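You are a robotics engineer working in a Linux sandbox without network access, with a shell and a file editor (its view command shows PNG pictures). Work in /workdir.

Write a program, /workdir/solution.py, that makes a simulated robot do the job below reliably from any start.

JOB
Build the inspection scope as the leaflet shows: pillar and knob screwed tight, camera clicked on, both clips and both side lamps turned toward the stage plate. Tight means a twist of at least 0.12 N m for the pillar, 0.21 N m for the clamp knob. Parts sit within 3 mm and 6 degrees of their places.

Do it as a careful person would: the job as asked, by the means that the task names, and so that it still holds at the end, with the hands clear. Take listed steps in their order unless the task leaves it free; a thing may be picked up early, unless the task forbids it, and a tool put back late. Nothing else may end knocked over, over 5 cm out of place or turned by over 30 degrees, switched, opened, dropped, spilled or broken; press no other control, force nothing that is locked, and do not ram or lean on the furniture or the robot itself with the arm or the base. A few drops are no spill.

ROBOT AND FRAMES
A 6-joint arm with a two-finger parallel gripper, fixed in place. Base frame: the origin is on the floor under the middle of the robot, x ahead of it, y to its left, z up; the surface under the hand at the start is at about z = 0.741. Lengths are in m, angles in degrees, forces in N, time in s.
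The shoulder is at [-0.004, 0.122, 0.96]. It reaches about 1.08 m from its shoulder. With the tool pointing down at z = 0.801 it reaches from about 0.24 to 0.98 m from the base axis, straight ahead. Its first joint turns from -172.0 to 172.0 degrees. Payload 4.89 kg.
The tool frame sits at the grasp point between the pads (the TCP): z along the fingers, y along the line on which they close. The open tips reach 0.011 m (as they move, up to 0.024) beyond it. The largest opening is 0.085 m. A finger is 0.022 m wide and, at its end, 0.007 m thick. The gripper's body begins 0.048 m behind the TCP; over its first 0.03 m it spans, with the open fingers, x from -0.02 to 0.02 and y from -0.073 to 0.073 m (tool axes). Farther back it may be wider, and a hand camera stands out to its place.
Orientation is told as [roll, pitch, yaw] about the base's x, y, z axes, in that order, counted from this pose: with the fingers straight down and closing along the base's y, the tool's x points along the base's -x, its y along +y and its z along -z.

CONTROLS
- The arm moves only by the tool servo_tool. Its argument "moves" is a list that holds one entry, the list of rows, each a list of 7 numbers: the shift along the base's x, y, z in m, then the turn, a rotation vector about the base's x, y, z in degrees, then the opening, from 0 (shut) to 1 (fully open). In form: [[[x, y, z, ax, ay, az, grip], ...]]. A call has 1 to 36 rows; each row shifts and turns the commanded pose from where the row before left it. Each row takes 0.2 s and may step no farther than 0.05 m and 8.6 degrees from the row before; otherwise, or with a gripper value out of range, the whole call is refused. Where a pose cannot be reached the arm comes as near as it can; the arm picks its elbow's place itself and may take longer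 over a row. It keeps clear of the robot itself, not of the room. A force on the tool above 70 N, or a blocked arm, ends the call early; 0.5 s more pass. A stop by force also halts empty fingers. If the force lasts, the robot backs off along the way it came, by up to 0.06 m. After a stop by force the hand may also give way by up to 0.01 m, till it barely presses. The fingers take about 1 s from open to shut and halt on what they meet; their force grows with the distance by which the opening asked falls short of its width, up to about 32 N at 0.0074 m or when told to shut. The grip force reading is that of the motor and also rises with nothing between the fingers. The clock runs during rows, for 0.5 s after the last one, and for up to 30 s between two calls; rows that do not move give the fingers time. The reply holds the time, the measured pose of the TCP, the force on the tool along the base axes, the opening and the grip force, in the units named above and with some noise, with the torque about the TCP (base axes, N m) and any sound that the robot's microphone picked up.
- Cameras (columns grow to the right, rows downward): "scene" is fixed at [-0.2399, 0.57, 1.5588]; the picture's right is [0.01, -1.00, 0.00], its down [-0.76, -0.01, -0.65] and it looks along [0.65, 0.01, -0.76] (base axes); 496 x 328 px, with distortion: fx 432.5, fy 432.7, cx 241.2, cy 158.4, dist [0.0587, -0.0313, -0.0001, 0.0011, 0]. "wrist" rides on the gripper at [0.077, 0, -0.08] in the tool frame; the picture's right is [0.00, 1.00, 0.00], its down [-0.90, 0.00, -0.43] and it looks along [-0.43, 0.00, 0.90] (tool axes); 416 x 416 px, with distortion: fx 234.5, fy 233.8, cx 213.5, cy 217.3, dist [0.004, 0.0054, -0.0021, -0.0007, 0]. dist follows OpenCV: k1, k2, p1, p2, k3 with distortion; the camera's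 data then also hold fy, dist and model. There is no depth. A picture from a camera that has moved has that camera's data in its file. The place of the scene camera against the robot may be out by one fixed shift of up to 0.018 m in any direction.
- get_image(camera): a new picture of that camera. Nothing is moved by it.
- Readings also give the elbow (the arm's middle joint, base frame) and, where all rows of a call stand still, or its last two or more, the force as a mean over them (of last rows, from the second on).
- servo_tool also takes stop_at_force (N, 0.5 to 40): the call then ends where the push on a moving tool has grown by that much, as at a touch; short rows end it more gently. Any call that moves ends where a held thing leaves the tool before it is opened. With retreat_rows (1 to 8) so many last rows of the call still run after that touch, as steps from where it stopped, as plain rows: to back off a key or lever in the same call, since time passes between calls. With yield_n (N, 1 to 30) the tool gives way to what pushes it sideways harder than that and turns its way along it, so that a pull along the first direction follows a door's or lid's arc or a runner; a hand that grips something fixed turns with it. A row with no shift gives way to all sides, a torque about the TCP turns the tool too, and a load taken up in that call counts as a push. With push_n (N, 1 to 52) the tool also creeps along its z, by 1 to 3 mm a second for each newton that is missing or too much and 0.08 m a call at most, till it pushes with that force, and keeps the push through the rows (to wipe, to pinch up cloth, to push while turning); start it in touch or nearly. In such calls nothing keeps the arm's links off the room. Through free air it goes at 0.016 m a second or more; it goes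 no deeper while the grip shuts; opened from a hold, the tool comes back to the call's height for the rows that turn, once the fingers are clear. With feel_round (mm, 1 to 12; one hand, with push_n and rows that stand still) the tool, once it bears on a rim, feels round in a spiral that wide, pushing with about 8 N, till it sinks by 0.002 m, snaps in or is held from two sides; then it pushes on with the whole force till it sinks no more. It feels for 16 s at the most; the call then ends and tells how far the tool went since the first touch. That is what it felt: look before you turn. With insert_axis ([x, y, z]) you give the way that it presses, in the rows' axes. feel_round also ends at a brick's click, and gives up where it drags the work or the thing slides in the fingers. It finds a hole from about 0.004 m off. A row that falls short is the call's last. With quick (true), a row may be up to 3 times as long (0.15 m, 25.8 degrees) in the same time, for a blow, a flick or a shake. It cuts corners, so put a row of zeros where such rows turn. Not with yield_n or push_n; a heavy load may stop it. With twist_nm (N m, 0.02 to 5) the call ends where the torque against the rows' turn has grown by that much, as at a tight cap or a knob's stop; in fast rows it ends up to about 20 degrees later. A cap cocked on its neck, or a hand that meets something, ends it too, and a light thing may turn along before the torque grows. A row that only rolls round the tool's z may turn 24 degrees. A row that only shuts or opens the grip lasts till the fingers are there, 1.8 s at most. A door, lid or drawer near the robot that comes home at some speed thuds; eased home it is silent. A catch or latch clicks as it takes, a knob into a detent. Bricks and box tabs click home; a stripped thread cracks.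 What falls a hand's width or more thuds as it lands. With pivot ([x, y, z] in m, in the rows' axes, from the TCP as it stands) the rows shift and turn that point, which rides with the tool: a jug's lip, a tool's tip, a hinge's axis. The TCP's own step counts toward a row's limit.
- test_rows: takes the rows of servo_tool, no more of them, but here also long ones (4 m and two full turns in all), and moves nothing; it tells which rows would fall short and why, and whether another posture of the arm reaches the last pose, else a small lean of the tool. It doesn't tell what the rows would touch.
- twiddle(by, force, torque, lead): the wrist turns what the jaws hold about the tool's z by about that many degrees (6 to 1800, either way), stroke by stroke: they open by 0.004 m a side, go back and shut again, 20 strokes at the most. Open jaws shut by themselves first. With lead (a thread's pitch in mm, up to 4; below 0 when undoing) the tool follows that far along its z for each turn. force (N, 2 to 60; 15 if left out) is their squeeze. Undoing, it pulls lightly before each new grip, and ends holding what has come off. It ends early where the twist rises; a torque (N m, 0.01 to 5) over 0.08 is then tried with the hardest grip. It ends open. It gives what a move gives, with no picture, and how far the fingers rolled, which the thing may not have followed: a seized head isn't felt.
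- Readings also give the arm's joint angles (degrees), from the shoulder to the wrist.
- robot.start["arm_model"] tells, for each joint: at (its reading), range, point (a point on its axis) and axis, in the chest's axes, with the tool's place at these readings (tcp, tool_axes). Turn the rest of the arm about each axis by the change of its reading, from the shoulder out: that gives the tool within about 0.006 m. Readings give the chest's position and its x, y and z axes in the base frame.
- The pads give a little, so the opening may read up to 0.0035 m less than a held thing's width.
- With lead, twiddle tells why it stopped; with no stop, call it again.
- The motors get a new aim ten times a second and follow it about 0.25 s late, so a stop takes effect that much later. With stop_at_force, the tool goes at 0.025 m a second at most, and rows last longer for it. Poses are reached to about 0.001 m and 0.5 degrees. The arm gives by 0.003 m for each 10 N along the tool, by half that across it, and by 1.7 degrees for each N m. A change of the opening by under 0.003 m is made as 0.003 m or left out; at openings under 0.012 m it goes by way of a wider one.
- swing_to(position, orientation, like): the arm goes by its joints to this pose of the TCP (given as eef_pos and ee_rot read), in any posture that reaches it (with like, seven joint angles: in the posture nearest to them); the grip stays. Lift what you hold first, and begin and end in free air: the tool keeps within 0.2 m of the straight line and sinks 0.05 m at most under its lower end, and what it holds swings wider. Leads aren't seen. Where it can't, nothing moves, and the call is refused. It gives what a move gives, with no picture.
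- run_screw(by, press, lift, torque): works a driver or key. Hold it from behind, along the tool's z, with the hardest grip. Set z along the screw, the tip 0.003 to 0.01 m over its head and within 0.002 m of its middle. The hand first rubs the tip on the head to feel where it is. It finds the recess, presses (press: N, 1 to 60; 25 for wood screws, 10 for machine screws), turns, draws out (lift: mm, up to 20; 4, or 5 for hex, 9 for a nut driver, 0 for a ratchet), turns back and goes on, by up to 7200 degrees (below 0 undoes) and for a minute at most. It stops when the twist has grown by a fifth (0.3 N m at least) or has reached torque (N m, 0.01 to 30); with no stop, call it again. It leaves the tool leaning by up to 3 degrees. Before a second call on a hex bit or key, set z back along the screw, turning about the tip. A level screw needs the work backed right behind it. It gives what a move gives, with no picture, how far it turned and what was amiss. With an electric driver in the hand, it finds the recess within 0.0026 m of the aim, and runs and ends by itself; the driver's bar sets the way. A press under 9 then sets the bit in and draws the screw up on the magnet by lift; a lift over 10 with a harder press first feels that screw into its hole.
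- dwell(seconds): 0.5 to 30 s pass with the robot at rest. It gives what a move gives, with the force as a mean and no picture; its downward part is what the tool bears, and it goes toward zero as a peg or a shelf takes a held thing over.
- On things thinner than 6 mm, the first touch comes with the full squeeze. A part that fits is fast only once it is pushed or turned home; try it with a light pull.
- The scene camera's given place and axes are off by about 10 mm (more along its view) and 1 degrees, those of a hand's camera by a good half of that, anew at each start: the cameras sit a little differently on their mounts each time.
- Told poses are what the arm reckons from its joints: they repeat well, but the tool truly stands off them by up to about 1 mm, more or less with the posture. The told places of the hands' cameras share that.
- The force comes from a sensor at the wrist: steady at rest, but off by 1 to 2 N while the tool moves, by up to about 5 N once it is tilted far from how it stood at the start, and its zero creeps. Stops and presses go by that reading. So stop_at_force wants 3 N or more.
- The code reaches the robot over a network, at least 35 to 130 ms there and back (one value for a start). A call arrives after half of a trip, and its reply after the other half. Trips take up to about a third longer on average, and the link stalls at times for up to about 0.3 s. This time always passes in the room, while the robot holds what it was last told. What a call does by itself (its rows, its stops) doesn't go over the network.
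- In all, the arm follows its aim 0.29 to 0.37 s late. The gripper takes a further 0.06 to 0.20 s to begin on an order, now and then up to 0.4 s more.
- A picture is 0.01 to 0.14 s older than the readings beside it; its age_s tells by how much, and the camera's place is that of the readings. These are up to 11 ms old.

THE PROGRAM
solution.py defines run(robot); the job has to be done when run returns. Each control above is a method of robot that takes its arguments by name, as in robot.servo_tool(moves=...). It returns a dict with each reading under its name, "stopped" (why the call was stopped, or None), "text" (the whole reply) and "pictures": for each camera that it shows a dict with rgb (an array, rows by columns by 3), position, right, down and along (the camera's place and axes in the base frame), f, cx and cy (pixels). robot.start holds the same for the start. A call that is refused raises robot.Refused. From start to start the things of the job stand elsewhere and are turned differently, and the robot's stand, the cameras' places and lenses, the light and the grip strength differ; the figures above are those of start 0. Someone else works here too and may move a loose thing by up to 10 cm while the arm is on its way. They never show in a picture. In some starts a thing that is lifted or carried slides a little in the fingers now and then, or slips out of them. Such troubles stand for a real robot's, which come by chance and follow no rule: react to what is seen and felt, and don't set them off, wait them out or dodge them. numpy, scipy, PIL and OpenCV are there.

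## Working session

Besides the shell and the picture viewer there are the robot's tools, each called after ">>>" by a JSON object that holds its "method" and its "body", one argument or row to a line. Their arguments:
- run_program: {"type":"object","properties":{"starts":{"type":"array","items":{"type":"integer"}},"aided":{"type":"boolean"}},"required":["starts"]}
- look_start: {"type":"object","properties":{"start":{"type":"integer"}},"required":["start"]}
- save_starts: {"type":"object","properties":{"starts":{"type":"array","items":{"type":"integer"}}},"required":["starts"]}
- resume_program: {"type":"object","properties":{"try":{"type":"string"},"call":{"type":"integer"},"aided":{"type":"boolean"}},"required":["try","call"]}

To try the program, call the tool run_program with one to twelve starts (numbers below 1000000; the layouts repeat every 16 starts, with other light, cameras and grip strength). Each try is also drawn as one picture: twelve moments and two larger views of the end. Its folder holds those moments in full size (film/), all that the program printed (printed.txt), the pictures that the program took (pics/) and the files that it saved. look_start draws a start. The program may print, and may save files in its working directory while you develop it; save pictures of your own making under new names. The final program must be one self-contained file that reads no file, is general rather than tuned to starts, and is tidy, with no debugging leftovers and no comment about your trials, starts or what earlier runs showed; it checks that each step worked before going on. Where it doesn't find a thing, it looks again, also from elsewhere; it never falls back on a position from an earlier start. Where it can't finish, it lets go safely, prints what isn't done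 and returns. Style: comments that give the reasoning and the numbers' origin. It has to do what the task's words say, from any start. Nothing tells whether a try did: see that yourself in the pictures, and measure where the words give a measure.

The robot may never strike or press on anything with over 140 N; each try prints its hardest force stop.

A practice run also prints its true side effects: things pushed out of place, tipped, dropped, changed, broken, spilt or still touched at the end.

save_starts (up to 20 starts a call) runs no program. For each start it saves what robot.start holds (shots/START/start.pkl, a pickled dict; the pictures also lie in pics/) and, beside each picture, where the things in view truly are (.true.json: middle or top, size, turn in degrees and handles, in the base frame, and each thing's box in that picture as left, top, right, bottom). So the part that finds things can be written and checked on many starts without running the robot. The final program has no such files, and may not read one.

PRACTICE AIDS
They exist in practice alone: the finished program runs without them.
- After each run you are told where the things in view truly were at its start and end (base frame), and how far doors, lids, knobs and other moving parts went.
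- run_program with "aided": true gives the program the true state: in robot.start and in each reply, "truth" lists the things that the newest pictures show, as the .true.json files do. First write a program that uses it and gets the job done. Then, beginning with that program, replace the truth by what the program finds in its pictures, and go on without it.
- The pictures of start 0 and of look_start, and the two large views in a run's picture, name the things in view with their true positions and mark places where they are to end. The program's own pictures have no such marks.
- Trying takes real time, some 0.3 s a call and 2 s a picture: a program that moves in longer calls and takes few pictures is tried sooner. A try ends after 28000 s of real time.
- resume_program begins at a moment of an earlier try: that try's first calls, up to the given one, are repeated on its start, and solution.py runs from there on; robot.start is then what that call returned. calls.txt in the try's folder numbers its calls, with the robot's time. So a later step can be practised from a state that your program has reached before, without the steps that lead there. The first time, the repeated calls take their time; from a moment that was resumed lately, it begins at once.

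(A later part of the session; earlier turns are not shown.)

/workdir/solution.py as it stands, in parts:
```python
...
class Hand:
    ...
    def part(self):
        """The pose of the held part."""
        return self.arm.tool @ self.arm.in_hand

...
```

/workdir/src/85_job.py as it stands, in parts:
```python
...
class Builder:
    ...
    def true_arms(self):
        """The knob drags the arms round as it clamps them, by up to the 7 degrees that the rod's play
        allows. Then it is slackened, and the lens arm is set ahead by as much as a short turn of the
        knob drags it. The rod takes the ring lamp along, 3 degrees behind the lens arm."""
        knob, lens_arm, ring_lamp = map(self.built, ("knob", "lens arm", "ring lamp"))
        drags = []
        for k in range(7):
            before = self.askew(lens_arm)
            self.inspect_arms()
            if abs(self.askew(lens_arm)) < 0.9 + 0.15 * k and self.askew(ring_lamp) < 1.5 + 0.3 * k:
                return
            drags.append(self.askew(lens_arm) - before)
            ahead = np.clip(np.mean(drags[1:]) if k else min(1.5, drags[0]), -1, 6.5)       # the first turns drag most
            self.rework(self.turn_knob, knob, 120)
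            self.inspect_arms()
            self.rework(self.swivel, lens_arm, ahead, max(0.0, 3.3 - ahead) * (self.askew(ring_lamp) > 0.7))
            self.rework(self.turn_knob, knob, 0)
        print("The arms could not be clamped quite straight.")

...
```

```bash
cd /workdir; cp -r src src_bak032; sed -i '/SPY.note("stroke"/d' src/85_job.py; sed -i 's/0.9 + 0.15 \* k and/0.9 + 0.1 * k and/' src/85_job.py
python - <<'E'
p='src/10_geometry.py'
s=open(p).read()
doc='''"""Builds the inspection scope in the leaflet's order.

Each part is a small solid model whose edges are fitted to the wrist camera's pictures. For each
step the part is looked at anew, taken so that the arm can also place it (or first set down the
other way up), lined up with its seat in one picture, felt in, screwed or pressed home, and then
looked at again. Whatever goes wrong on the way leads back to looking for the part.

Lengths are in m, angles in degrees and forces in N, unless a name or a comment says otherwise.
"""
'''
open(p,'w').write(doc+s)
E
cat src/*.py > solution.py; python -m py_compile solution.py && python dev/undef.py solution.py | grep -v "unused local"; grep -n "open(\|SPY\|pickle\|np.save\|imwrite\|truth" solution.py; wc solution.py; grep -n "print(" solution.py; cat dev/wrap.py | head -80
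```

```text
unused globals ['run']
unused attrs set() {'__init__'}
  2617  17586 138460 solution.py
2156:                print(f"Looking over the bench: {trouble}")
2302:                print("No click was heard from the camera, though it was pressed on with 40 N.")
2470:                print(f"{body.name}: {trouble}")
2494:        print("The arms could not be clamped quite straight.")
2586:                print(f"{step.name}: {trouble}")
2605:                print(f"Clearing the hand: {trouble}")
2614:        print("The scope is built.")
2616:        print(f"Not done: {', '.join(s.name for s in STEPS[STEPS.index(step):])} ({cause}).")


# ================================================================= practice wrapper
import builtins, pickle, sys, time, traceback, base64, zlib
np.set_printoptions(precision=2, suppress=True, linewidth=200)
def fmt(T):
    s=step_between(np.eye(4),T); return np.round(np.r_[s[:3]*1000,np.degrees(s[3:])],2)
PLAIN={"joints allow a turn about the tool's z of",'time_s','eef_pos','ee_rot','wrist_force','mean force','wrist_torque','gripper_width','grasp_force','joint angles','elbow','chest position','chest axes'};LOUD={'pass_rim'}
class Spy:
    def __init__(s,r,n=0): s.r=r;s.start=r.start;s.n=n;s.Refused=r.Refused;s.last=r.start;s.truth=[];s.log=open('log.txt','w')
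    def note(s,*a): builtins.print(s.n,*a,file=s.log,flush=True)
    def __getattr__(s,name):
        def call(**k):
            r=getattr(s.r,name)(**k);s.n+=1
            if r.get('truth'): s.truth+=r['truth']
            if name=='get_image': return r
            s.last=r;f=sys._getframe(1);who=[]
            while f and len(who)<2:
                if f.f_code.co_name not in('follow','line','reach','move','<lambda>','inner'): who.append(f.f_code.co_name)
                f=f.f_back
            extra=[l for l in r['text'].split('\n') if l.split(':')[0] not in PLAIN and not l.startswith('stopped')]
            F=np.array(r.get('mean force',r['wrist_force']))
            if r['stopped'] or extra or np.linalg.norm(F)>4 or who[0] in LOUD:
                s.note('/'.join(who),np.round(np.array(r['eef_pos'])*1000,1),'F',F.round(1),'M',(np.array(r['wrist_torque'])*100).round().astype(int),'w%.1f'%(r['gripper_width']*1000),(r['stopped'] or '')[:60],*extra)
            return r
        return call
def overlay(view,centre,half,sc,bodies,label):
    u=view.project(np.array([centre]))[0];M=np.array([[sc,0,-(u[0]-half)*sc],[0,sc,-(u[1]-half)*sc]],float)
    im=cv2.warpAffine(view.rgb[:,:,::-1],M,(int(2*half*sc),)*2,flags=cv2.INTER_CUBIC);im=(255*(im/255.)**.65).astype(np.uint8)
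    for b in bodies:
        e=visible_edges(view,b,[o for o in bodies if o is not b],4.0)
        for q in e.uv@M[:,:2].T+M[:,2]: cv2.circle(im,(int(q[0]*8),int(q[1]*8)),6,(0,0,255) if b is bodies[0] else (0,255,0),-1,cv2.LINE_AA,3)
    cv2.putText(im,label,(3,16),0,.5,(0,255,255),1);cv2.imwrite('o_%04d.png'%SPY.n,im)
def after(cls,name):
    def deco(fn):
        old=getattr(cls,name) if isinstance(cls,type) else cls[name]
        def inner(*a,**k):
            pre=getattr(fn,'pre',lambda *a,**k:None)(*a,**k);r=old(*a,**k);fn(r,pre,*a,**k);return r
        setattr(cls,name,inner) if isinstance(cls,type) else cls.__setitem__(name,inner)
        return fn
    return deco
@after(Hand,'sight')
def _s(r,pre,s,view):
    b=s.bench.held;c=s.grasp.contact;SPY.note('sight',b.name,'%.2f'%b.likeness,fmt(inv(pre@c)@s.arm.in_hand@c))
    overlay(view,b.T[:3,3],80,2,[b,s.bench.base]+s.bench.built,'%d %s %.2f'%(SPY.n,b.name,b.likeness))
_s.pre=lambda s,view:s.arm.in_hand
@after(Builder,'aims')
def _a(r,pre,s,step,yaw,view): SPY.note('aims base',fmt(inv(pre)@s.bench.base.T)[:3],'aim',*[fmt(inv(s.bench.base.T@step.seat)@T)[:3] for T in r],'part',fmt(inv(r[0])@s.hand.part)[:5],'lag',fmt(inv(s.arm.aim)@s.arm.tool))
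_a.pre=lambda s,*a:s.bench.base.T
@after(Bench,'examine')
def _e(r,pre,s,body,*a):
    SPY.note('examine',body.name,r,'%.2f'%body.likeness,fmt(inv(pre)@body.T),'tilt %.0f'%tilt_of(body.T),np.round(apply(inv(s.mat),body.middle)*1000))
    if s.close_views: overlay(s.close_views[-1],body.middle,80,2,[body],'%d ex %s %.2f'%(SPY.n,body.name,body.likeness))
_e.pre=lambda s,body,*a:body.T
@after(globals(),'plan_move')
def _p(r,pre,k,t,m,body,*a):
    g=r[0];SPY.note('plan',body.name,g and '%.1f lean %d/%d'%(g.cost,tilt_of(body.T@g.T@DOWN),tilt_of(g.goal@g.T@DOWN)),r[1],g and fmt(g.T@shift(z=tip_reach(g.width)))[:3])
@after(Builder,'confirm')
def _c(r,pre,s,step,body): SPY.note('confirm',body.name,r,'%.2f'%body.likeness,s.bench.base and fmt(inv(s.seat_of(step))@body.T))
@after(Builder,'lower')
def _l(r,pre,s,*a): SPY.note('home',fmt(inv(r[0])@s.hand.part)[:3],(s.arm.feel()-r[1])[:3])
@after(Builder,'inspect')
def _i(r,pre,s,body,*a):
    if body.name in('lens arm','ring lamp') and hasattr(body,'step'): SPY.note('inspect arm',body.name,'%.2f'%body.likeness,fmt(inv(s.seat_of(body.step))@body.T))
@after(Bench,'recover')
def _r(r,pre,s,name): SPY.note('recovered',name)
@after(globals(),'front_first')
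def _f(r,pre,*a): SPY.note('front %.2f yaw %.0f'%(r[1],yaw_of(r[0])))
@after(Hand,'take')
def _t(r,pre,s,body,g): SPY.note('took',body.name,'w%.1f'%(s.arm.opening*1000),fmt(s.arm.in_hand@g.T))
def print(*a):
    SPY.note('PRINT',*a)
    if CUR: snapshot(CUR[0],CUR[1],'trouble_%04d.txt'%SPY.n)
CUR=[]
class Pk(pickle.Pickler):
    def persistent_id(s,o):
        for k,v in SHARED.items():
            if v is o: return k
        return 'none' if isinstance(o,(View,Terrain)) else None
class Uk(pickle.Unpickler):
```

>>> {"method": "run_program", "body": {
  "starts": [59,61,62,63,64,66,67,68,69]
}}

```text
start 59: the program ran to its end; ended at 1498 s after 594 calls; force stops 0; side effects: vm lamp1 on the floor; picture: runs/033_start59/film.png
truly, at the start (base frame, m): scope base middle [0.412, 0.624, 0.76], turned -39.0 degrees; stage plate middle [0.143, 0.61, 0.746], turned 46.0 degrees; stage clip middle [0.454, 0.313, 0.75], turned 103.0 degrees; side lamp middle [0.2, 0.585, 0.749], turned -146.0 degrees; stage clip middle [0.752, 0.543, 0.75], turned -139.0 degrees; side lamp middle [0.294, 0.482, 0.749], turned 13.0 degrees; guide rod middle [0.639, 0.486, 0.813], turned -45.0 degrees; long sleeve middle [0.419, 0.826, 0.772], turned -157.0 degrees; short sleeve middle [0.637, 0.584, 0.757], turned 61.0 degrees; ring lamp middle [0.266, 0.875, 0.751], turned -155.0 degrees; lens arm middle [0.086, 0.768, 0.753], turned -20.0 degrees; top washer middle [0.536, 0.293, 0.757], turned -45.0 degrees; zoom lens middle [0.177, 0.698, 0.789], turned -120.0 degrees; camera adapter middle [0.559, 0.349, 0.767], turned 19.0 degrees; pillar middle [0.684, 0.441, 0.821], turned -45.0 degrees; clamp knob middle [0.473, 0.404, 0.76], turned 173.0 degrees
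truly, at the end (base frame, m): scope base middle [0.411, 0.624, 0.76], turned -39.0 degrees; stage plate middle [0.398, 0.607, 0.76], turned 128.0 degrees; side lamp middle [0.2, 0.585, 0.749], turned -146.0 degrees; stage clip middle [0.371, 0.629, 0.767], turned -40.0 degrees; guide rod middle [0.467, 0.692, 0.822], turned -158.0 degrees; long sleeve middle [0.448, 0.669, 0.786], turned -60.0 degrees; short sleeve middle [0.448, 0.669, 0.849], turned 40.0 degrees; ring lamp middle [0.423, 0.639, 0.825], turned -40.0 degrees; lens arm middle [0.427, 0.643, 0.875], turned -39.0 degrees; top washer middle [0.449, 0.669, 0.889], turned 41.0 degrees; zoom lens middle [0.177, 0.698, 0.789], turned -120.0 degrees; camera adapter middle [0.559, 0.349, 0.767], turned 19.0 degrees; clamp knob middle [0.448, 0.669, 0.905], turned -86.0 degrees; video camera middle [0.652, 0.296, 0.764], turned -5.0 degrees; leaflet middle [0.571, 0.887, 0.875], turned -47.0 degrees; end stop middle [0.128, 1.033, 0.757], turned -45.0 degrees
lamp: stopped in row 6: the held thing left the tool; the commanded pose is now the measured one
Not done: lamp, lamp, lens, adapter, camera (the lamp is nowhere to be seen).

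start 61: the program ran to its end; ended at 2213 s after 910 calls; force stops 0; side effects: none; picture: runs/033_start61/film.png
truly, at the start (base frame, m): scope base middle [0.476, 0.613, 0.76], turned -47.0 degrees; stage plate middle [0.311, 0.96, 0.746], turned -89.0 degrees; stage clip middle [0.407, 0.456, 0.75], turned -91.0 degrees; side lamp middle [0.53, 0.79, 0.749], turned 82.0 degrees; stage clip middle [0.47, 0.349, 0.75], turned 119.0 degrees; side lamp middle [0.718, 0.597, 0.749], turned -159.0 degrees; guide rod middle [0.71, 0.486, 0.813], turned -45.0 degrees; long sleeve middle [0.725, 0.406, 0.777], turned 133.0 degrees; short sleeve middle [0.76, 0.356, 0.757], turned 29.0 degrees; ring lamp middle [0.325, 0.748, 0.751], turned -18.0 degrees; lens arm middle [0.137, 0.798, 0.753], turned 127.0 degrees; top washer middle [0.607, 0.293, 0.757], turned -45.0 degrees; zoom lens middle [0.328, 0.523, 0.789], turned 20.0 degrees; camera adapter middle [0.829, 0.461, 0.758], turned 120.0 degrees; pillar middle [0.755, 0.441, 0.821], turned -45.0 degrees; clamp knob middle [0.588, 0.447, 0.76], turned -169.0 degrees
truly, at the end (base frame, m): scope base middle [0.476, 0.614, 0.76], turned -47.0 degrees; stage plate middle [0.459, 0.599, 0.76], turned 176.0 degrees; stage clip middle [0.484, 0.573, 0.767], turned 134.0 degrees; side lamp middle [0.448, 0.667, 0.793], turned -84.0 degrees; stage clip middle [0.437, 0.623, 0.767], turned -46.0 degrees; side lamp middle [0.529, 0.584, 0.793], turned 166.0 degrees; guide rod middle [0.54, 0.674, 0.822], turned -12.0 degrees; long sleeve middle [0.518, 0.653, 0.786], turned -74.0 degrees; short sleeve middle [0.518, 0.653, 0.849], turned -150.0 degrees; ring lamp middle [0.49, 0.627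, 0.825], turned -48.0 degrees; lens arm middle [0.495, 0.63, 0.875], turned -46.0 degrees; top washer middle [0.519, 0.654, 0.889], turned -115.0 degrees; zoom lens middle [0.461, 0.598, 0.884], turned 106.0 degrees; camera adapter middle [0.461, 0.598, 0.933], turned -26.0 degrees; clamp knob middle [0.518, 0.653, 0.905], turned -86.0 degrees; video camera middle [0.461, 0.598, 0.972], turned -46.0 degrees
long sleeve: stopped in row 6: the held thing left the tool; the commanded pose is now the measured one
ring lamp: stopped in row 5: the held thing left the tool; the commanded pose is now the measured one
short sleeve: stopped in row 10: the held thing left the tool; the commanded pose is now the measured one
The scope is built.

start 62: the program ran to its end; ended at 2680 s after 1062 calls; force stops 0; side effects: none; picture: runs/033_start62/film.png
truly, at the start (base frame, m): scope base middle [0.512, 0.585, 0.76], turned -46.0 degrees; stage plate middle [0.392, 0.47, 0.746], turned -45.0 degrees; stage clip middle [0.458, 0.36, 0.75], turned -13.0 degrees; side lamp middle [0.212, 0.616, 0.749], turned 159.0 degrees; stage clip middle [0.296, 0.463, 0.745], turned 133.0 degrees; side lamp middle [0.647, 0.322, 0.754], turned -53.0 degrees; guide rod middle [0.753, 0.458, 0.813], turned -41.0 degrees; long sleeve middle [0.601, 0.47, 0.777], turned 115.0 degrees; short sleeve middle [0.828, 0.539, 0.757], turned 137.0 degrees; ring lamp middle [0.372, 0.704, 0.751], turned 174.0 degrees; lens arm middle [0.24, 0.839, 0.753], turned 9.0 degrees; top washer middle [0.664, 0.257, 0.757], turned -41.0 degrees; zoom lens middle [0.193, 0.711, 0.789], turned -152.0 degrees; camera adapter middle [0.755, 0.574, 0.762], turned -132.0 degrees;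 pillar middle [0.802, 0.416, 0.821], turned -41.0 degrees; clamp knob middle [0.704, 0.339, 0.76], turned -86.0 degrees
truly, at the end (base frame, m): scope base middle [0.512, 0.585, 0.76], turned -46.0 degrees; stage plate middle [0.496, 0.569, 0.76], turned -180.0 degrees; stage clip middle [0.52, 0.544, 0.767], turned 133.0 degrees; side lamp middle [0.564, 0.555, 0.793], turned 166.0 degrees; stage clip middle [0.472, 0.594, 0.767], turned -47.0 degrees; side lamp middle [0.484, 0.638, 0.793], turned -82.0 degrees; guide rod middle [0.576, 0.645, 0.822], turned -174.0 degrees; long sleeve middle [0.554, 0.625, 0.786], turned 124.0 degrees; short sleeve middle [0.554, 0.624, 0.849], turned 148.0 degrees; ring lamp middle [0.525, 0.598, 0.825], turned -47.0 degrees; lens arm middle [0.53, 0.602, 0.875], turned -47.0 degrees; top washer middle [0.554, 0.625, 0.889], turned 14.0 degrees; zoom lens middle [0.496, 0.57, 0.884], turned 22.0 degrees; camera adapter middle [0.496, 0.57, 0.933], turned 154.0 degrees; clamp knob middle [0.554, 0.625, 0.905], turned -37.0 degrees; video camera middle [0.496, 0.57, 0.972], turned -47.0 degrees
clip: things have moved
clip: things have moved
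clip: things have moved
The scope is built.

start 63: the program ran to its end; ended at 1787 s after 735 calls; force stops 0; side effects: none; picture: runs/033_start63/film.png
truly, at the start (base frame, m): scope base middle [0.365, 0.676, 0.76], turned 132.0 degrees; stage plate middle [0.124, 0.831, 0.746], turned -42.0 degrees; stage clip middle [0.729, 0.464, 0.749], turned -23.0 degrees; side lamp middle [0.563, 0.71, 0.749], turned 31.0 degrees; stage clip middle [0.474, 0.345, 0.75], turned 12.0 degrees; side lamp middle [0.349, 0.449, 0.748], turned -64.0 degrees; guide rod middle [0.639, 0.557, 0.813], turned -45.0 degrees; long sleeve middle [0.526, 0.777, 0.772], turned 35.0 degrees; short sleeve middle [0.525, 0.287, 0.757], turned 1.0 degrees; ring lamp middle [0.271, 0.801, 0.751], turned -50.0 degrees; lens arm middle [0.199, 0.922, 0.753], turned -166.0 degrees; top washer middle [0.536, 0.363, 0.757], turned -45.0 degrees; zoom lens middle [0.102, 0.741, 0.789], turned -26.0 degrees; camera adapter middle [0.564, 0.559, 0.767], turned -21.0 degrees; pillar middle [0.684, 0.512, 0.821], turned -45.0 degrees; clamp knob middle [0.708, 0.624, 0.755], turned -79.0 degrees
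truly, at the end (base frame, m): scope base middle [0.365, 0.675, 0.76], turned 132.0 degrees; stage plate middle [0.382, 0.69, 0.76], turned -149.0 degrees; side lamp middle [0.313, 0.707, 0.793], turned -14.0 degrees; stage clip middle [0.362, 0.711, 0.772], turned -48.0 degrees; side lamp middle [0.39, 0.623, 0.792], turned 99.0 degrees; guide rod middle [0.299, 0.616, 0.822], turned 71.0 degrees; long sleeve middle [0.322, 0.637, 0.786], turned 152.0 degrees; short sleeve middle [0.322, 0.637, 0.849], turned -84.0 degrees; ring lamp middle [0.351, 0.662, 0.825], turned 132.0 degrees; lens arm middle [0.346, 0.659, 0.875], turned 132.0 degrees; top washer middle [0.321, 0.636, 0.889], turned -162.0 degrees; zoom lens middle [0.381, 0.69, 0.884], turned -57.0 degrees; camera adapter middle [0.381, 0.689, 0.933], turned 110.0 degrees; clamp knob middle [0.322, 0.637, 0.905], turned -55.0 degrees; video camera middle [0.381, 0.689, 0.973], turned 132.0 degrees
The scope is built.

start 64: the program ran to its end; ended at 2381 s after 1105 calls; force stops 0; side effects: none; picture: runs/033_start64/film.png
truly, at the start (base frame, m): scope base middle [0.487, 0.727, 0.76], turned -45.0 degrees; stage plate middle [0.318, 0.658, 0.746], turned 103.0 degrees; stage clip middle [0.341, 0.613, 0.747], turned -172.0 degrees; side lamp middle [0.411, 0.426, 0.749], turned 148.0 degrees; stage clip middle [0.508, 0.482, 0.755], turned -67.0 degrees; side lamp middle [0.532, 0.607, 0.75], turned 100.0 degrees; guide rod middle [0.71, 0.557, 0.813], turned -45.0 degrees; long sleeve middle [0.695, 0.501, 0.777], turned -159.0 degrees; short sleeve middle [0.401, 0.601, 0.757], turned 150.0 degrees; ring lamp middle [0.359, 0.861, 0.751], turned 132.0 degrees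; lens arm middle [0.2, 0.905, 0.753], turned -94.0 degrees; top washer middle [0.607, 0.363, 0.757], turned -45.0 degrees; zoom lens middle [0.205, 0.747, 0.789], turned -32.0 degrees; camera adapter middle [0.819, 0.596, 0.762], turned 77.0 degrees; pillar middle [0.755, 0.512, 0.821], turned -45.0 degrees; clamp knob middle [0.378, 0.497, 0.755], turned -176.0 degrees
truly, at the end (base frame, m): scope base middle [0.487, 0.728, 0.76], turned -44.0 degrees; stage plate middle [0.472, 0.712, 0.76], turned -147.0 degrees; stage clip middle [0.447, 0.736, 0.767], turned -44.0 degrees; stage clip middle [0.496, 0.687, 0.767], turned 136.0 degrees; side lamp middle [0.458, 0.78, 0.793], turned -80.0 degrees; guide rod middle [0.549, 0.79, 0.822], turned 25.0 degrees; long sleeve middle [0.528, 0.769, 0.786], turned -136.0 degrees; short sleeve middle [0.528, 0.769, 0.849], turned -58.0 degrees; ring lamp middle [0.5, 0.742, 0.825], turned -46.0 degrees; lens arm middle [0.504, 0.746, 0.875], turned -45.0 degrees; top washer middle [0.528, 0.769, 0.889], turned 150.0 degrees; zoom lens middle [0.471, 0.712, 0.884], turned 33.0 degrees; camera adapter middle [0.471, 0.712, 0.933], turned 15.0 degrees; clamp knob middle [0.527, 0.769, 0.905], turned -179.0 degrees; video camera middle [0.471, 0.712, 0.973], turned -46.0 degrees
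The scope is built.

start 66: the program ran to its end; ended at 2474 s after 968 calls; force stops 0; side effects: none; picture: runs/033_start66/film.png
truly, at the start (base frame, m): scope base middle [0.511, 0.671, 0.76], turned -45.0 degrees; stage plate middle [0.343, 0.877, 0.746], turned 138.0 degrees; stage clip middle [0.749, 0.319, 0.745], turned 63.0 degrees; side lamp middle [0.691, 0.26, 0.747], turned 104.0 degrees; stage clip middle [0.348, 0.512, 0.75], turned 148.0 degrees; side lamp middle [0.765, 0.386, 0.753], turned 19.0 degrees; guide rod middle [0.745, 0.522, 0.813], turned -45.0 degrees; long sleeve middle [0.623, 0.392, 0.777], turned 114.0 degrees; short sleeve middle [0.898, 0.632, 0.757], turned -20.0 degrees; ring lamp middle [0.424, 0.925, 0.751], turned 42.0 degrees; lens arm middle [0.182, 0.807, 0.753], turned 160.0 degrees; top washer middle [0.642, 0.328, 0.757], turned -45.0 degrees; zoom lens middle [0.411, 0.76, 0.789], turned -79.0 degrees; camera adapter middle [0.552, 0.334, 0.758], turned -45.0 degrees; pillar middle [0.791, 0.477, 0.821], turned -45.0 degrees; clamp knob middle [0.478, 0.389, 0.755], turned 115.0 degrees
truly, at the end (base frame, m): scope base middle [0.511, 0.671, 0.76], turned -45.0 degrees; stage plate middle [0.496, 0.655, 0.76], turned -108.0 degrees; stage clip middle [0.471, 0.68, 0.767], turned -45.0 degrees; side lamp middle [0.482, 0.722, 0.792], turned -80.0 degrees; stage clip middle [0.52, 0.631, 0.767], turned 135.0 degrees; side lamp middle [0.564, 0.642, 0.793], turned 168.0 degrees; guide rod middle [0.573, 0.733, 0.822], turned -78.0 degrees; long sleeve middle [0.552, 0.712, 0.786], turned 127.0 degrees; short sleeve middle [0.552, 0.712, 0.849], turned -3.0 degrees; ring lamp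 middle [0.524, 0.685, 0.825], turned -47.0 degrees; lens arm middle [0.528, 0.689, 0.875], turned -46.0 degrees; top washer middle [0.553, 0.712, 0.889], turned -108.0 degrees; zoom lens middle [0.494, 0.657, 0.884], turned 69.0 degrees; camera adapter middle [0.494, 0.657, 0.933], turned 154.0 degrees; clamp knob middle [0.552, 0.712, 0.905], turned -22.0 degrees; video camera middle [0.493, 0.657, 0.972], turned -46.0 degrees
clip: things have moved
clip: stopped in row 4: the held thing left the tool; the commanded pose is now the measured one
The scope is built.

start 67: the program ran to its end; ended at 2108 s after 876 calls; force stops 0; side effects: none; picture: runs/033_start67/film.png
truly, at the start (base frame, m): scope base middle [0.544, 0.559, 0.76], turned -45.0 degrees; stage plate middle [0.386, 0.823, 0.746], turned 17.0 degrees; stage clip middle [0.583, 0.205, 0.748], turned 49.0 degrees; side lamp middle [0.349, 0.571, 0.749], turned -122.0 degrees; stage clip middle [0.701, 0.653, 0.75], turned 78.0 degrees; side lamp middle [0.781, 0.294, 0.754], turned 85.0 degrees; guide rod middle [0.798, 0.391, 0.813], turned -52.0 degrees; long sleeve middle [0.74, 0.607, 0.772], turned 35.0 degrees; short sleeve middle [0.449, 0.359, 0.757], turned -50.0 degrees; ring lamp middle [0.474, 0.69, 0.751], turned -49.0 degrees; lens arm middle [0.271, 0.755, 0.753], turned -134.0 degrees; top washer middle [0.673, 0.211, 0.757], turned -52.0 degrees; zoom lens middle [0.267, 0.637, 0.789], turned -157.0 degrees; camera adapter middle [0.892, 0.391, 0.758], turned -55.0 degrees; pillar middle [0.838, 0.341, 0.821], turned -52.0 degrees; clamp knob middle [0.649, 0.354, 0.761], turned 35.0 degrees
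truly, at the end (base frame, m): scope base middle [0.544, 0.559, 0.76], turned -45.0 degrees; stage plate middle [0.529, 0.543, 0.76], turned 63.0 degrees; stage clip middle [0.553, 0.519, 0.767], turned 136.0 degrees; side lamp middle [0.597, 0.531, 0.793], turned 169.0 degrees; stage clip middle [0.504, 0.568, 0.767], turned -45.0 degrees; side lamp middle [0.516, 0.612, 0.793], turned -76.0 degrees; guide rod middle [0.606, 0.622, 0.822], turned 159.0 degrees; long sleeve middle [0.585, 0.6, 0.786], turned -32.0 degrees; short sleeve middle [0.585, 0.6, 0.849], turned -107.0 degrees; ring lamp middle [0.557, 0.573, 0.825], turned -46.0 degrees; lens arm middle [0.562, 0.577, 0.875], turned -45.0 degrees; top washer middle [0.586, 0.6, 0.889], turned 25.0 degrees; zoom lens middle [0.529, 0.544, 0.884], turned -24.0 degrees; camera adapter middle [0.529, 0.544, 0.933], turned 74.0 degrees; clamp knob middle [0.585, 0.6, 0.905], turned 86.0 degrees; video camera middle [0.529, 0.543, 0.972], turned -44.0 degrees
ring lamp: things have moved
The scope is built.

start 68: the program ran to its end; ended at 1987 s after 788 calls; force stops 0; side effects: none; picture: runs/033_start68/film.png
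truly, at the start (base frame, m): scope base middle [0.466, 0.631, 0.76], turned -41.0 degrees; stage plate middle [0.3, 0.673, 0.746], turned -19.0 degrees; stage clip middle [0.565, 0.559, 0.752], turned -111.0 degrees; side lamp middle [0.527, 0.3, 0.753], turned -54.0 degrees; stage clip middle [0.325, 0.647, 0.748], turned -116.0 degrees; side lamp middle [0.869, 0.519, 0.749], turned -149.0 degrees; guide rod middle [0.71, 0.486, 0.813], turned -45.0 degrees; long sleeve middle [0.739, 0.563, 0.772], turned 135.0 degrees; short sleeve middle [0.563, 0.76, 0.757], turned 113.0 degrees; ring lamp middle [0.411, 0.828, 0.751], turned -44.0 degrees; lens arm middle [0.303, 0.879, 0.753], turned -75.0 degrees; top washer middle [0.607, 0.293, 0.757], turned -45.0 degrees; zoom lens middle [0.353, 0.502, 0.789], turned -69.0 degrees; camera adapter middle [0.7, 0.601, 0.762], turned 168.0 degrees; pillar middle [0.755, 0.441, 0.821], turned -45.0 degrees; clamp knob middle [0.394, 0.451, 0.755], turned -45.0 degrees
truly, at the end (base frame, m): scope base middle [0.466, 0.631, 0.76], turned -41.0 degrees; stage plate middle [0.452, 0.614, 0.76], turned -100.0 degrees; stage clip middle [0.478, 0.592, 0.767], turned 139.0 degrees; side lamp middle [0.519, 0.606, 0.792], turned 173.0 degrees; stage clip middle [0.426, 0.637, 0.767], turned -42.0 degrees; side lamp middle [0.433, 0.682, 0.793], turned -80.0 degrees; guide rod middle [0.525, 0.697, 0.822], turned -135.0 degrees; long sleeve middle [0.505, 0.675, 0.786], turned -121.0 degrees; short sleeve middle [0.505, 0.674, 0.849], turned 111.0 degrees; ring lamp middle [0.479, 0.646, 0.825], turned -42.0 degrees; lens arm middle [0.483, 0.65, 0.875], turned -42.0 degrees; top washer middle [0.505, 0.675, 0.889],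 turned 168.0 degrees; zoom lens middle [0.452, 0.615, 0.884], turned 26.0 degrees; camera adapter middle [0.452, 0.615, 0.933], turned 25.0 degrees; clamp knob middle [0.505, 0.675, 0.905], turned -5.0 degrees; video camera middle [0.452, 0.615, 0.972], turned -42.0 degrees
The scope is built.

start 69: the program ran to its end; ended at 1824 s after 746 calls; force stops 0; side effects: none; picture: runs/033_start69/film.png
truly, at the start (base frame, m): scope base middle [0.365, 0.653, 0.76], turned -45.0 degrees; stage plate middle [0.212, 0.56, 0.746], turned 91.0 degrees; stage clip middle [0.479, 0.272, 0.75], turned -173.0 degrees; side lamp middle [0.529, 0.444, 0.754], turned 53.0 degrees; stage clip middle [0.609, 0.34, 0.755], turned -29.0 degrees; side lamp middle [0.392, 0.367, 0.749], turned 29.0 degrees; guide rod middle [0.66, 0.478, 0.813], turned -49.0 degrees; long sleeve middle [0.293, 0.81, 0.772], turned 50.0 degrees; short sleeve middle [0.59, 0.661, 0.757], turned 160.0 degrees; ring lamp middle [0.18, 0.771, 0.751], turned 47.0 degrees; lens arm middle [0.355, 0.931, 0.753], turned 127.0 degrees; top washer middle [0.544, 0.292, 0.757], turned -49.0 degrees; zoom lens middle [0.125, 0.646, 0.789], turned -149.0 degrees; camera adapter middle [0.601, 0.5, 0.767], turned -103.0 degrees; pillar middle [0.702, 0.43, 0.821], turned -49.0 degrees; clamp knob middle [0.755, 0.543, 0.755], turned -150.0 degrees
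truly, at the end (base frame, m): scope base middle [0.366, 0.653, 0.76], turned -45.0 degrees; stage plate middle [0.351, 0.638, 0.76], turned -141.0 degrees; stage clip middle [0.374, 0.613, 0.767], turned 135.0 degrees; side lamp middle [0.337, 0.706, 0.793], turned -79.0 degrees; stage clip middle [0.325, 0.662, 0.767], turned -45.0 degrees; side lamp middle [0.418, 0.624, 0.793], turned 173.0 degrees; guide rod middle [0.428, 0.715, 0.822], turned 146.0 degrees; long sleeve middle [0.406, 0.694, 0.786], turned -54.0 degrees; short sleeve middle [0.407, 0.694, 0.849], turned -101.0 degrees; ring lamp middle [0.379, 0.668, 0.825], turned -47.0 degrees; lens arm middle [0.383, 0.671, 0.875], turned -45.0 degrees; top washer middle [0.407, 0.695, 0.889], turned 53.0 degrees; zoom lens middle [0.35, 0.638, 0.884], turned -101.0 degrees; camera adapter middle [0.35, 0.638, 0.933], turned 8.0 degrees; clamp knob middle [0.407, 0.694, 0.905], turned 169.0 degrees; video camera middle [0.349, 0.638, 0.972], turned -45.0 degrees
The scope is built.
```

View /workdir/runs/033_start63/film.png

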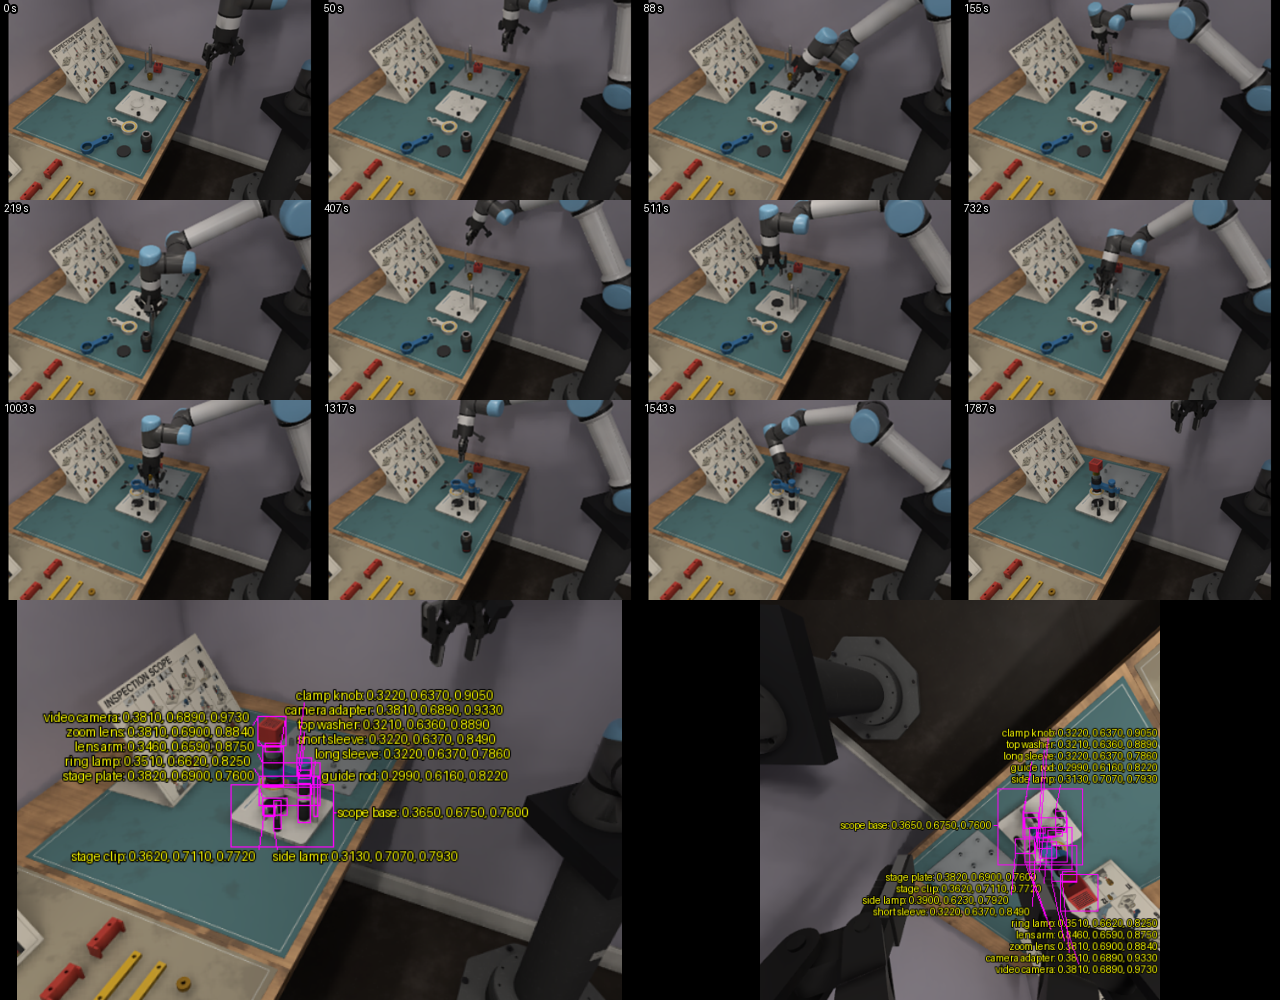

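View /workdir/runs/033_start59/film.png

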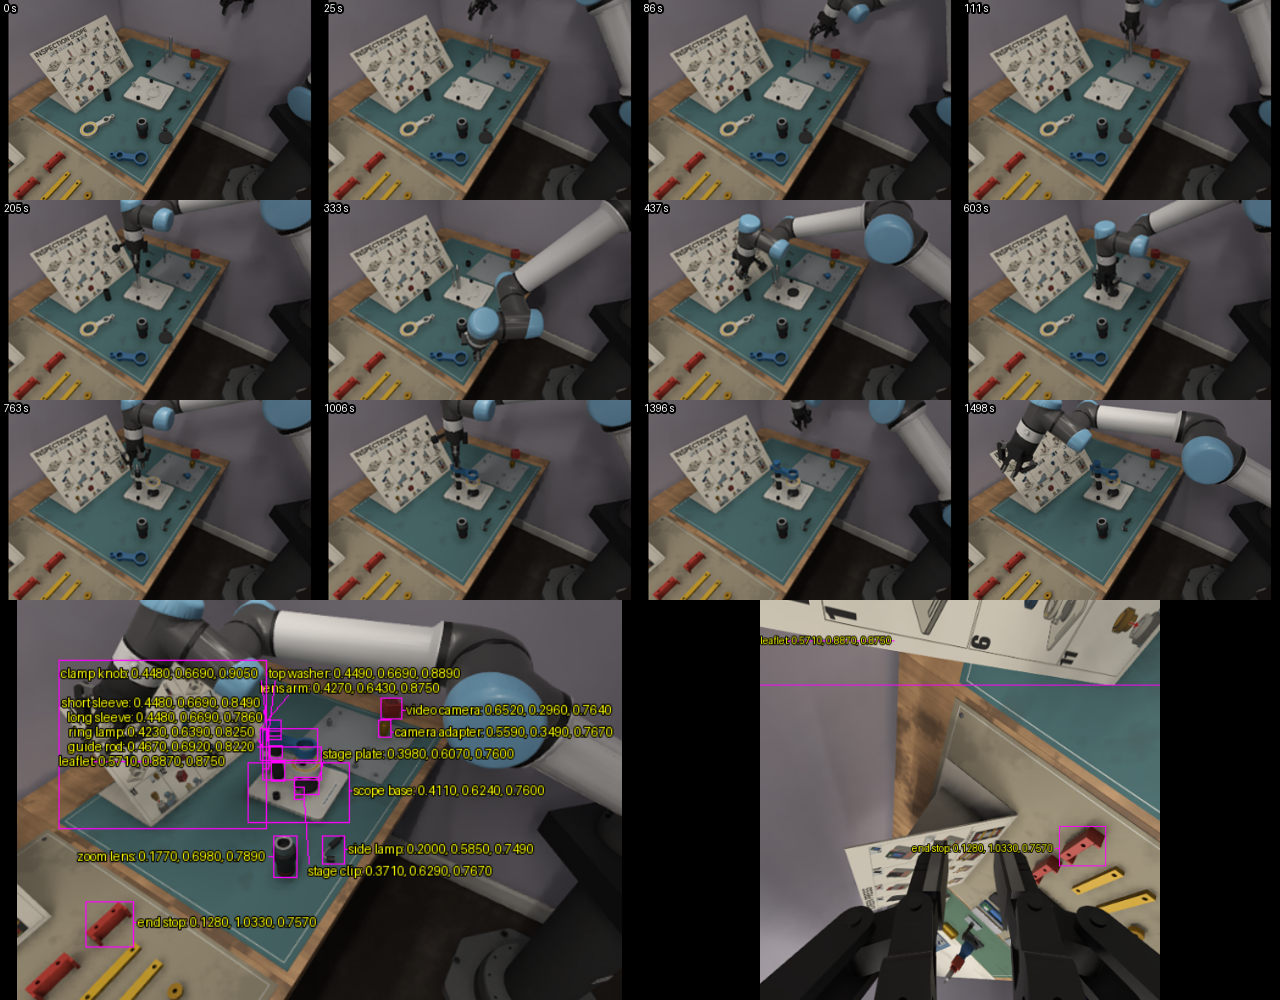

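```bash
cd /workdir; ls runs/033_start63 runs/033_start63/pics | head -40; ls runs/033_start63/pics | wc -l; head -c 1500 runs/033_start63/calls.txt; cat src/75_steps.py src/30_models.py
```

```text
runs/033_start63:
calls.txt
film
film.png
pics
printed.txt
solution.py

runs/033_start63/pics:
000_scene.json
000_scene.png
000_wrist.json
000_wrist.png
003_wrist.json
003_wrist.png
005_wrist.json
005_wrist.png
008_wrist.json
008_wrist.png
010_wrist.json
010_wrist.png
013_wrist.json
013_wrist.png
015_wrist.json
015_wrist.png
018_wrist.json
018_wrist.png
020_wrist.json
020_wrist.png
023_wrist.json
023_wrist.png
026_wrist.json
026_wrist.png
028_wrist.json
028_wrist.png
031_wrist.json
031_wrist.png
033_wrist.json
033_wrist.png
036_wrist.json
474
1 5.1 s servo_tool
2 5.2 s get_image
3 7.3 s servo_tool
4 7.3 s get_image
5 10.5 s servo_tool
6 10.5 s get_image
7 13.6 s servo_tool
8 13.7 s get_image
9 17.0 s servo_tool
10 17.1 s get_image
11 19.2 s servo_tool
12 19.2 s get_image
13 22.3 s servo_tool
14 22.4 s get_image
15 25.3 s servo_tool
16 25.4 s get_image
17 27.7 s servo_tool
18 27.7 s get_image
19 49.8 s servo_tool
20 49.8 s get_image
21 52.0 s servo_tool
22 52.1 s get_image
23 55.3 s servo_tool
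24 55.3 s get_image
25 58.5 s servo_tool
26 58.6 s get_image
27 61.9 s servo_tool
28 62.0 s get_image
29 64.2 s servo_tool
30 64.2 s get_image
31 67.4 s servo_tool
32 67.5 s get_image
33 70.5 s servo_tool
34 70.5 s get_image
35 72.9 s servo_tool
36 72.9 s get_image
37 82.7 s servo_tool
38 82.7 s get_image
39 85.3 s servo_tool
40 85.4 s get_image
41 88.2 s servo_tool
42 88.2 s get_image
43 92.5 s servo_tool
44 92.5 s get_image
45 96.4 s servo_tool
46 96.5 s get_image
47 102.5 s servo_tool
48 102.5 s get_image
49 107.3 s servo_tool
50 107.5 s get_image
51 111.3 s servo_tool
52 111.4 s get_image
53 125.2 s servo_tool
54 125.2 s get_image
55 129.2 s servo_tool
56 129.2 s get_image
57 143.4 s servo_tool
58 143.4 s get_image
59 147.8 s servo_tool
60 147.9 s get_image
61 154.8 s servo_tool
62 155.0 s get_image
63 157.6 s servo_tool
64 157.7 s get_image
65 163.3 s servo_tool
66 163.4 s get_image
67 169.2 s servo_tool
68 169.2 s get_image
69 175.5 s servo_tool
70 175.6 s get_image
71 178.0 s servo_tool
72 178.0 s get_image
73 181.1 s 

# ---------------------------------------------------------------- the leaflet's steps

class Step:
    """A part's seat in the base's frame, in mm. rims: how far above its seat it meets each rim that
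    it has to pass; mate: the part with the lowest of them. drop: a thin part may be let go this far
    over its seat, since the tips can't follow it down. A screw has the torque that makes it tight
    (N m), its pitch, and the height over its seat at which its thread begins."""

    def __init__(self, name, at, z, rims, mate=None, yaw=0.0, drop=0.0, torque=0.0, pitch=0.0, thread=0.0):
        self.name, self.mate, self.drop = name, mate, drop * MM
        self.torque, self.pitch, self.thread = torque, pitch * MM, thread * MM
        self.seat = pose((np.array(at) + Z * z) * MM) @ turn(Z, yaw)
        self.rims = [rim * MM for rim in rims]


def toward_stage(at):
    return np.degrees(np.arctan2(STAGE_AT[1] - at[1], STAGE_AT[0] - at[0]))


STEPS = [Step("pillar", PILLAR_AT, 0, [12], torque=0.12, pitch=1.25, thread=5.5),
         Step("rod", ROD_AT, 0, [22]),
         Step("plate", STAGE_AT, 0, [3.2], drop=3.5),
         Step("long sleeve", PILLAR_AT, 0, [128], "pillar"),
         *(Step("clip", at, 0.7, [7.3], yaw=toward_stage(at)) for at in CLIPS_AT),
         Step("ring lamp", PILLAR_AT, 60, [72, 68], "pillar"),
         Step("short sleeve", PILLAR_AT, 78, [50], "pillar"),
         Step("lens arm", PILLAR_AT, 108, [24, 20], "pillar"),
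         Step("washer", PILLAR_AT, 130, [18], "pillar", drop=6),
         Step("knob", PILLAR_AT, 136, [12], "pillar", torque=0.21, pitch=1.0, thread=6.5),
         *(Step("lamp", at, 1.5, [12.5], yaw=toward_stage(at)) for at in LAMPS_AT),
         Step("lens", STAGE_AT, 82, [48], "lens arm"),
         Step("adapter", STAGE_AT, 158, [18], "lens"),
         Step("camera", STAGE_AT, 194, [6], "adapter")]

# These can still be turned in their seats, and are if they are off by more than so many degrees:
# half the 6 allowed, or what moves an arm's ring by 2 mm.
SWIVELS = {"clip": 2.5, "lamp": 3, "camera": 3, "ring lamp": 1.5, "lens arm": 1.5}


# ---------------------------------------------------------------- the parts
# All measures in mm, fitted to close pictures of the parts. A part's z is its axis, from its foot.
# The base's frame lies on its top, with the label toward -y.

STAGE_AT, PILLAR_AT, ROD_AT = (0, -22, 0), (0, 58, 0), (0, 88, 0)
CLIPS_AT, LAMPS_AT = ((48, -22, 0), (-48, -22, 0)), ((68, 24, 0), (-68, 24, 0))


def arm_shape(colour, height, bore, outer):
    """The ring lamp and the lens arm: a ring 80 mm ahead of the pillar's eye, the rod's eye 30 mm behind."""
    return Shape([(colour, tube(bore, outer, 0, height, (0, -80, 0), 1)),
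                  (colour, tube(10.4, 16, 0, height, chamfer=1)),
                  (colour, tube(4.4, 9, 0, height, (0, 30, 0), 1)),
                  (colour, block((-10.8, 10.8), (-77 + bore, -11.7), (0, height))),
                  (colour, block((-6, 6), (13, 24), (0, height)))], fused=True)


def lamp_shape():
    t = np.linspace(0, 1, 9)[:, None]
    knots = np.array([(0, 40), (0, 57.5), (0.8, 67.5), (13.3, 67.4)])
    neck = (1 - t) ** 3 * knots[0] + 3 * t * (1 - t) * ((1 - t) * knots[1] + t * knots[2]) + t ** 3 * knots[3]
    return Shape([("black", lathe([(0, 0), (3.9, 0), (3.9, 13), (7.4, 13), (7.4, 37), (3, 40), (0, 40)])),
                  ("wire", hose(neck, 2.3)),
                  ("black", lathe([(0, 0), (3.5, 0), (6.9, 3.5), (6.9, 17.7), (0, 17.7)], (13.3, 0, 67.4), 126.5))])


SHAPES = {
    "base": Shape([("white", block((-84.6, 84.6), (-101.6, 101.6), (-14, 0), 13.7)),
                   ("white", tube(30.2, 33, 0, 3.2, STAGE_AT)),
                   ("wire", lathe([(0, 0), (4, 0), (4, 11), (3, 12), (0, 12)], PILLAR_AT)),
                   ("white", tube(4.3, 8, 0, 22, ROD_AT))]
                  + [("white", tube(3, 7, 0, 8, at)) for at in CLIPS_AT]
                  + [("black", tube(4.8, 9, 0, 14, at)) for at in LAMPS_AT]),
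    "pillar": Shape([("steel", lathe([(0, 0), (10, 0), (10, 127), (9, 128), (3, 128), (3, 147.3),
                                      (2.3, 148), (0, 148)]))]),
    "rod": Shape([("wire", lathe([(0, 0), (4, 0), (4, 131.2), (3.2, 132), (0, 132)]))]),
    "plate": Shape([("black", lathe([(0, 0), (28.9, 0), (28.9, 8), (0, 8)]))]),
    "long sleeve": Shape([("black", tube(10.4, 15, 0, 60, chamfer=1))]),
    "short sleeve": Shape([("black", tube(10.4, 15, 0, 30, chamfer=1))]),
    "clip": Shape([("steel", lathe([(0, 0), (2.3, 0), (2.3, 7.3), (5.5, 7.3), (5.5, 19.5), (4.8, 21.8), (0, 21.8)])),
                   ("wire", block((0, 32.1), (-4.5, 4.5), (7.4, 8.3)))]),
    "ring lamp": arm_shape("lit", 18, 22, 36),
    "lens arm": arm_shape("blue", 22, 19.4, 26),
    "washer": Shape([("steel", tube(3.8, 15, 0, 6, chamfer=1))]),
    "knob": Shape([("blue", lathe([(0, 0), (9, 0), (9, 13.5), (16, 13.5), (16, 25.4), (14.4, 27), (0, 27)]))]),
    "lamp": lamp_shape(),
    "lens": Shape([("black", lathe([(0, 0), (19, 0), (19, 48), (23, 48), (23, 72.8), (21.8, 74), (0, 74)])),
                   ("wire", tube(11.6, 17, 74, 94, chamfer=1))]),
    "adapter": Shape([("brass", lathe([(0, 0), (11, 0), (11, 16), (16, 16), (16, 36), (12, 36), (12, 40), (0, 40)]))]),
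    "camera": Shape([("red", block((-23, 23), (-23, 23), (6, 46), 4)), ("black", tube(13, 17, 0, 6))]),
}

# The workplace, in the frame of the mat's top: x to the right, y to the back.
MAT_SIZE, MAT_THICKNESS, MAT_LEVEL = np.array([0.774, 0.636]), 3 * MM, 0.742
MAT = Shape([("teal", block((-387, 387), (-318, 318), (-3, 0)))], pitch=8)
TRAY = Shape([("tray", block((-121.8, 121.8), (-134.9, 134.9), (-5, 0), 6)), ("tray", tube(4.3, 7.4, 0, 22.4, (24, 100.4, 0)))]
             + [("tray", tube(2.7, 6, 0, 9, (x, -109, 0))) for x in (-98, -24)]
             + [("tray", tube(4.2, 7.4, 0, 14, (x, -49, 0))) for x in (-98, -24)]
             + [("tray", lathe([(0, 0), (4, 0), (4, top), (0, top)], at)) for top, at in ((12, (87.7, 100.4, 0)), (7, (88, -109, 0)))])
TRAY_SIZE = (0.2436, 0.2698)
SLABS = {"tray": Shape([("tray", block((-121.8, 121.8), (-134.9, 134.9), (-5, 0)))], pitch=50),
         "base": Shape([("white", block((-84.6, 84.6), (-101.6, 101.6), (-14, 0)))], pitch=50)}
ON_TRAY = {"pillar": (87.7, 100.4, 0), "rod": (24, 100.4, 0), "washer": (88, -109, 7)}      # the kit's own places
LEAFLET = Shape([("white", apply(turn(X, -26), block((-210.5, 210.5), (0, 2), (0, 297))))], pitch=6)
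LEAFLET_ROOM = Shape([("white", block((-214, 214), (y, 200), (0, min(2.05 * (y + 5), 270)))) for y in range(0, 130, 5)], pitch=40)
SURROUNDINGS = Shape([("wall", block((492, 700), (-700, 700), (0, 1500))),
                      ("other kit", block((-700, -470), (-700, 700), (0, 40)))], pitch=200)
```

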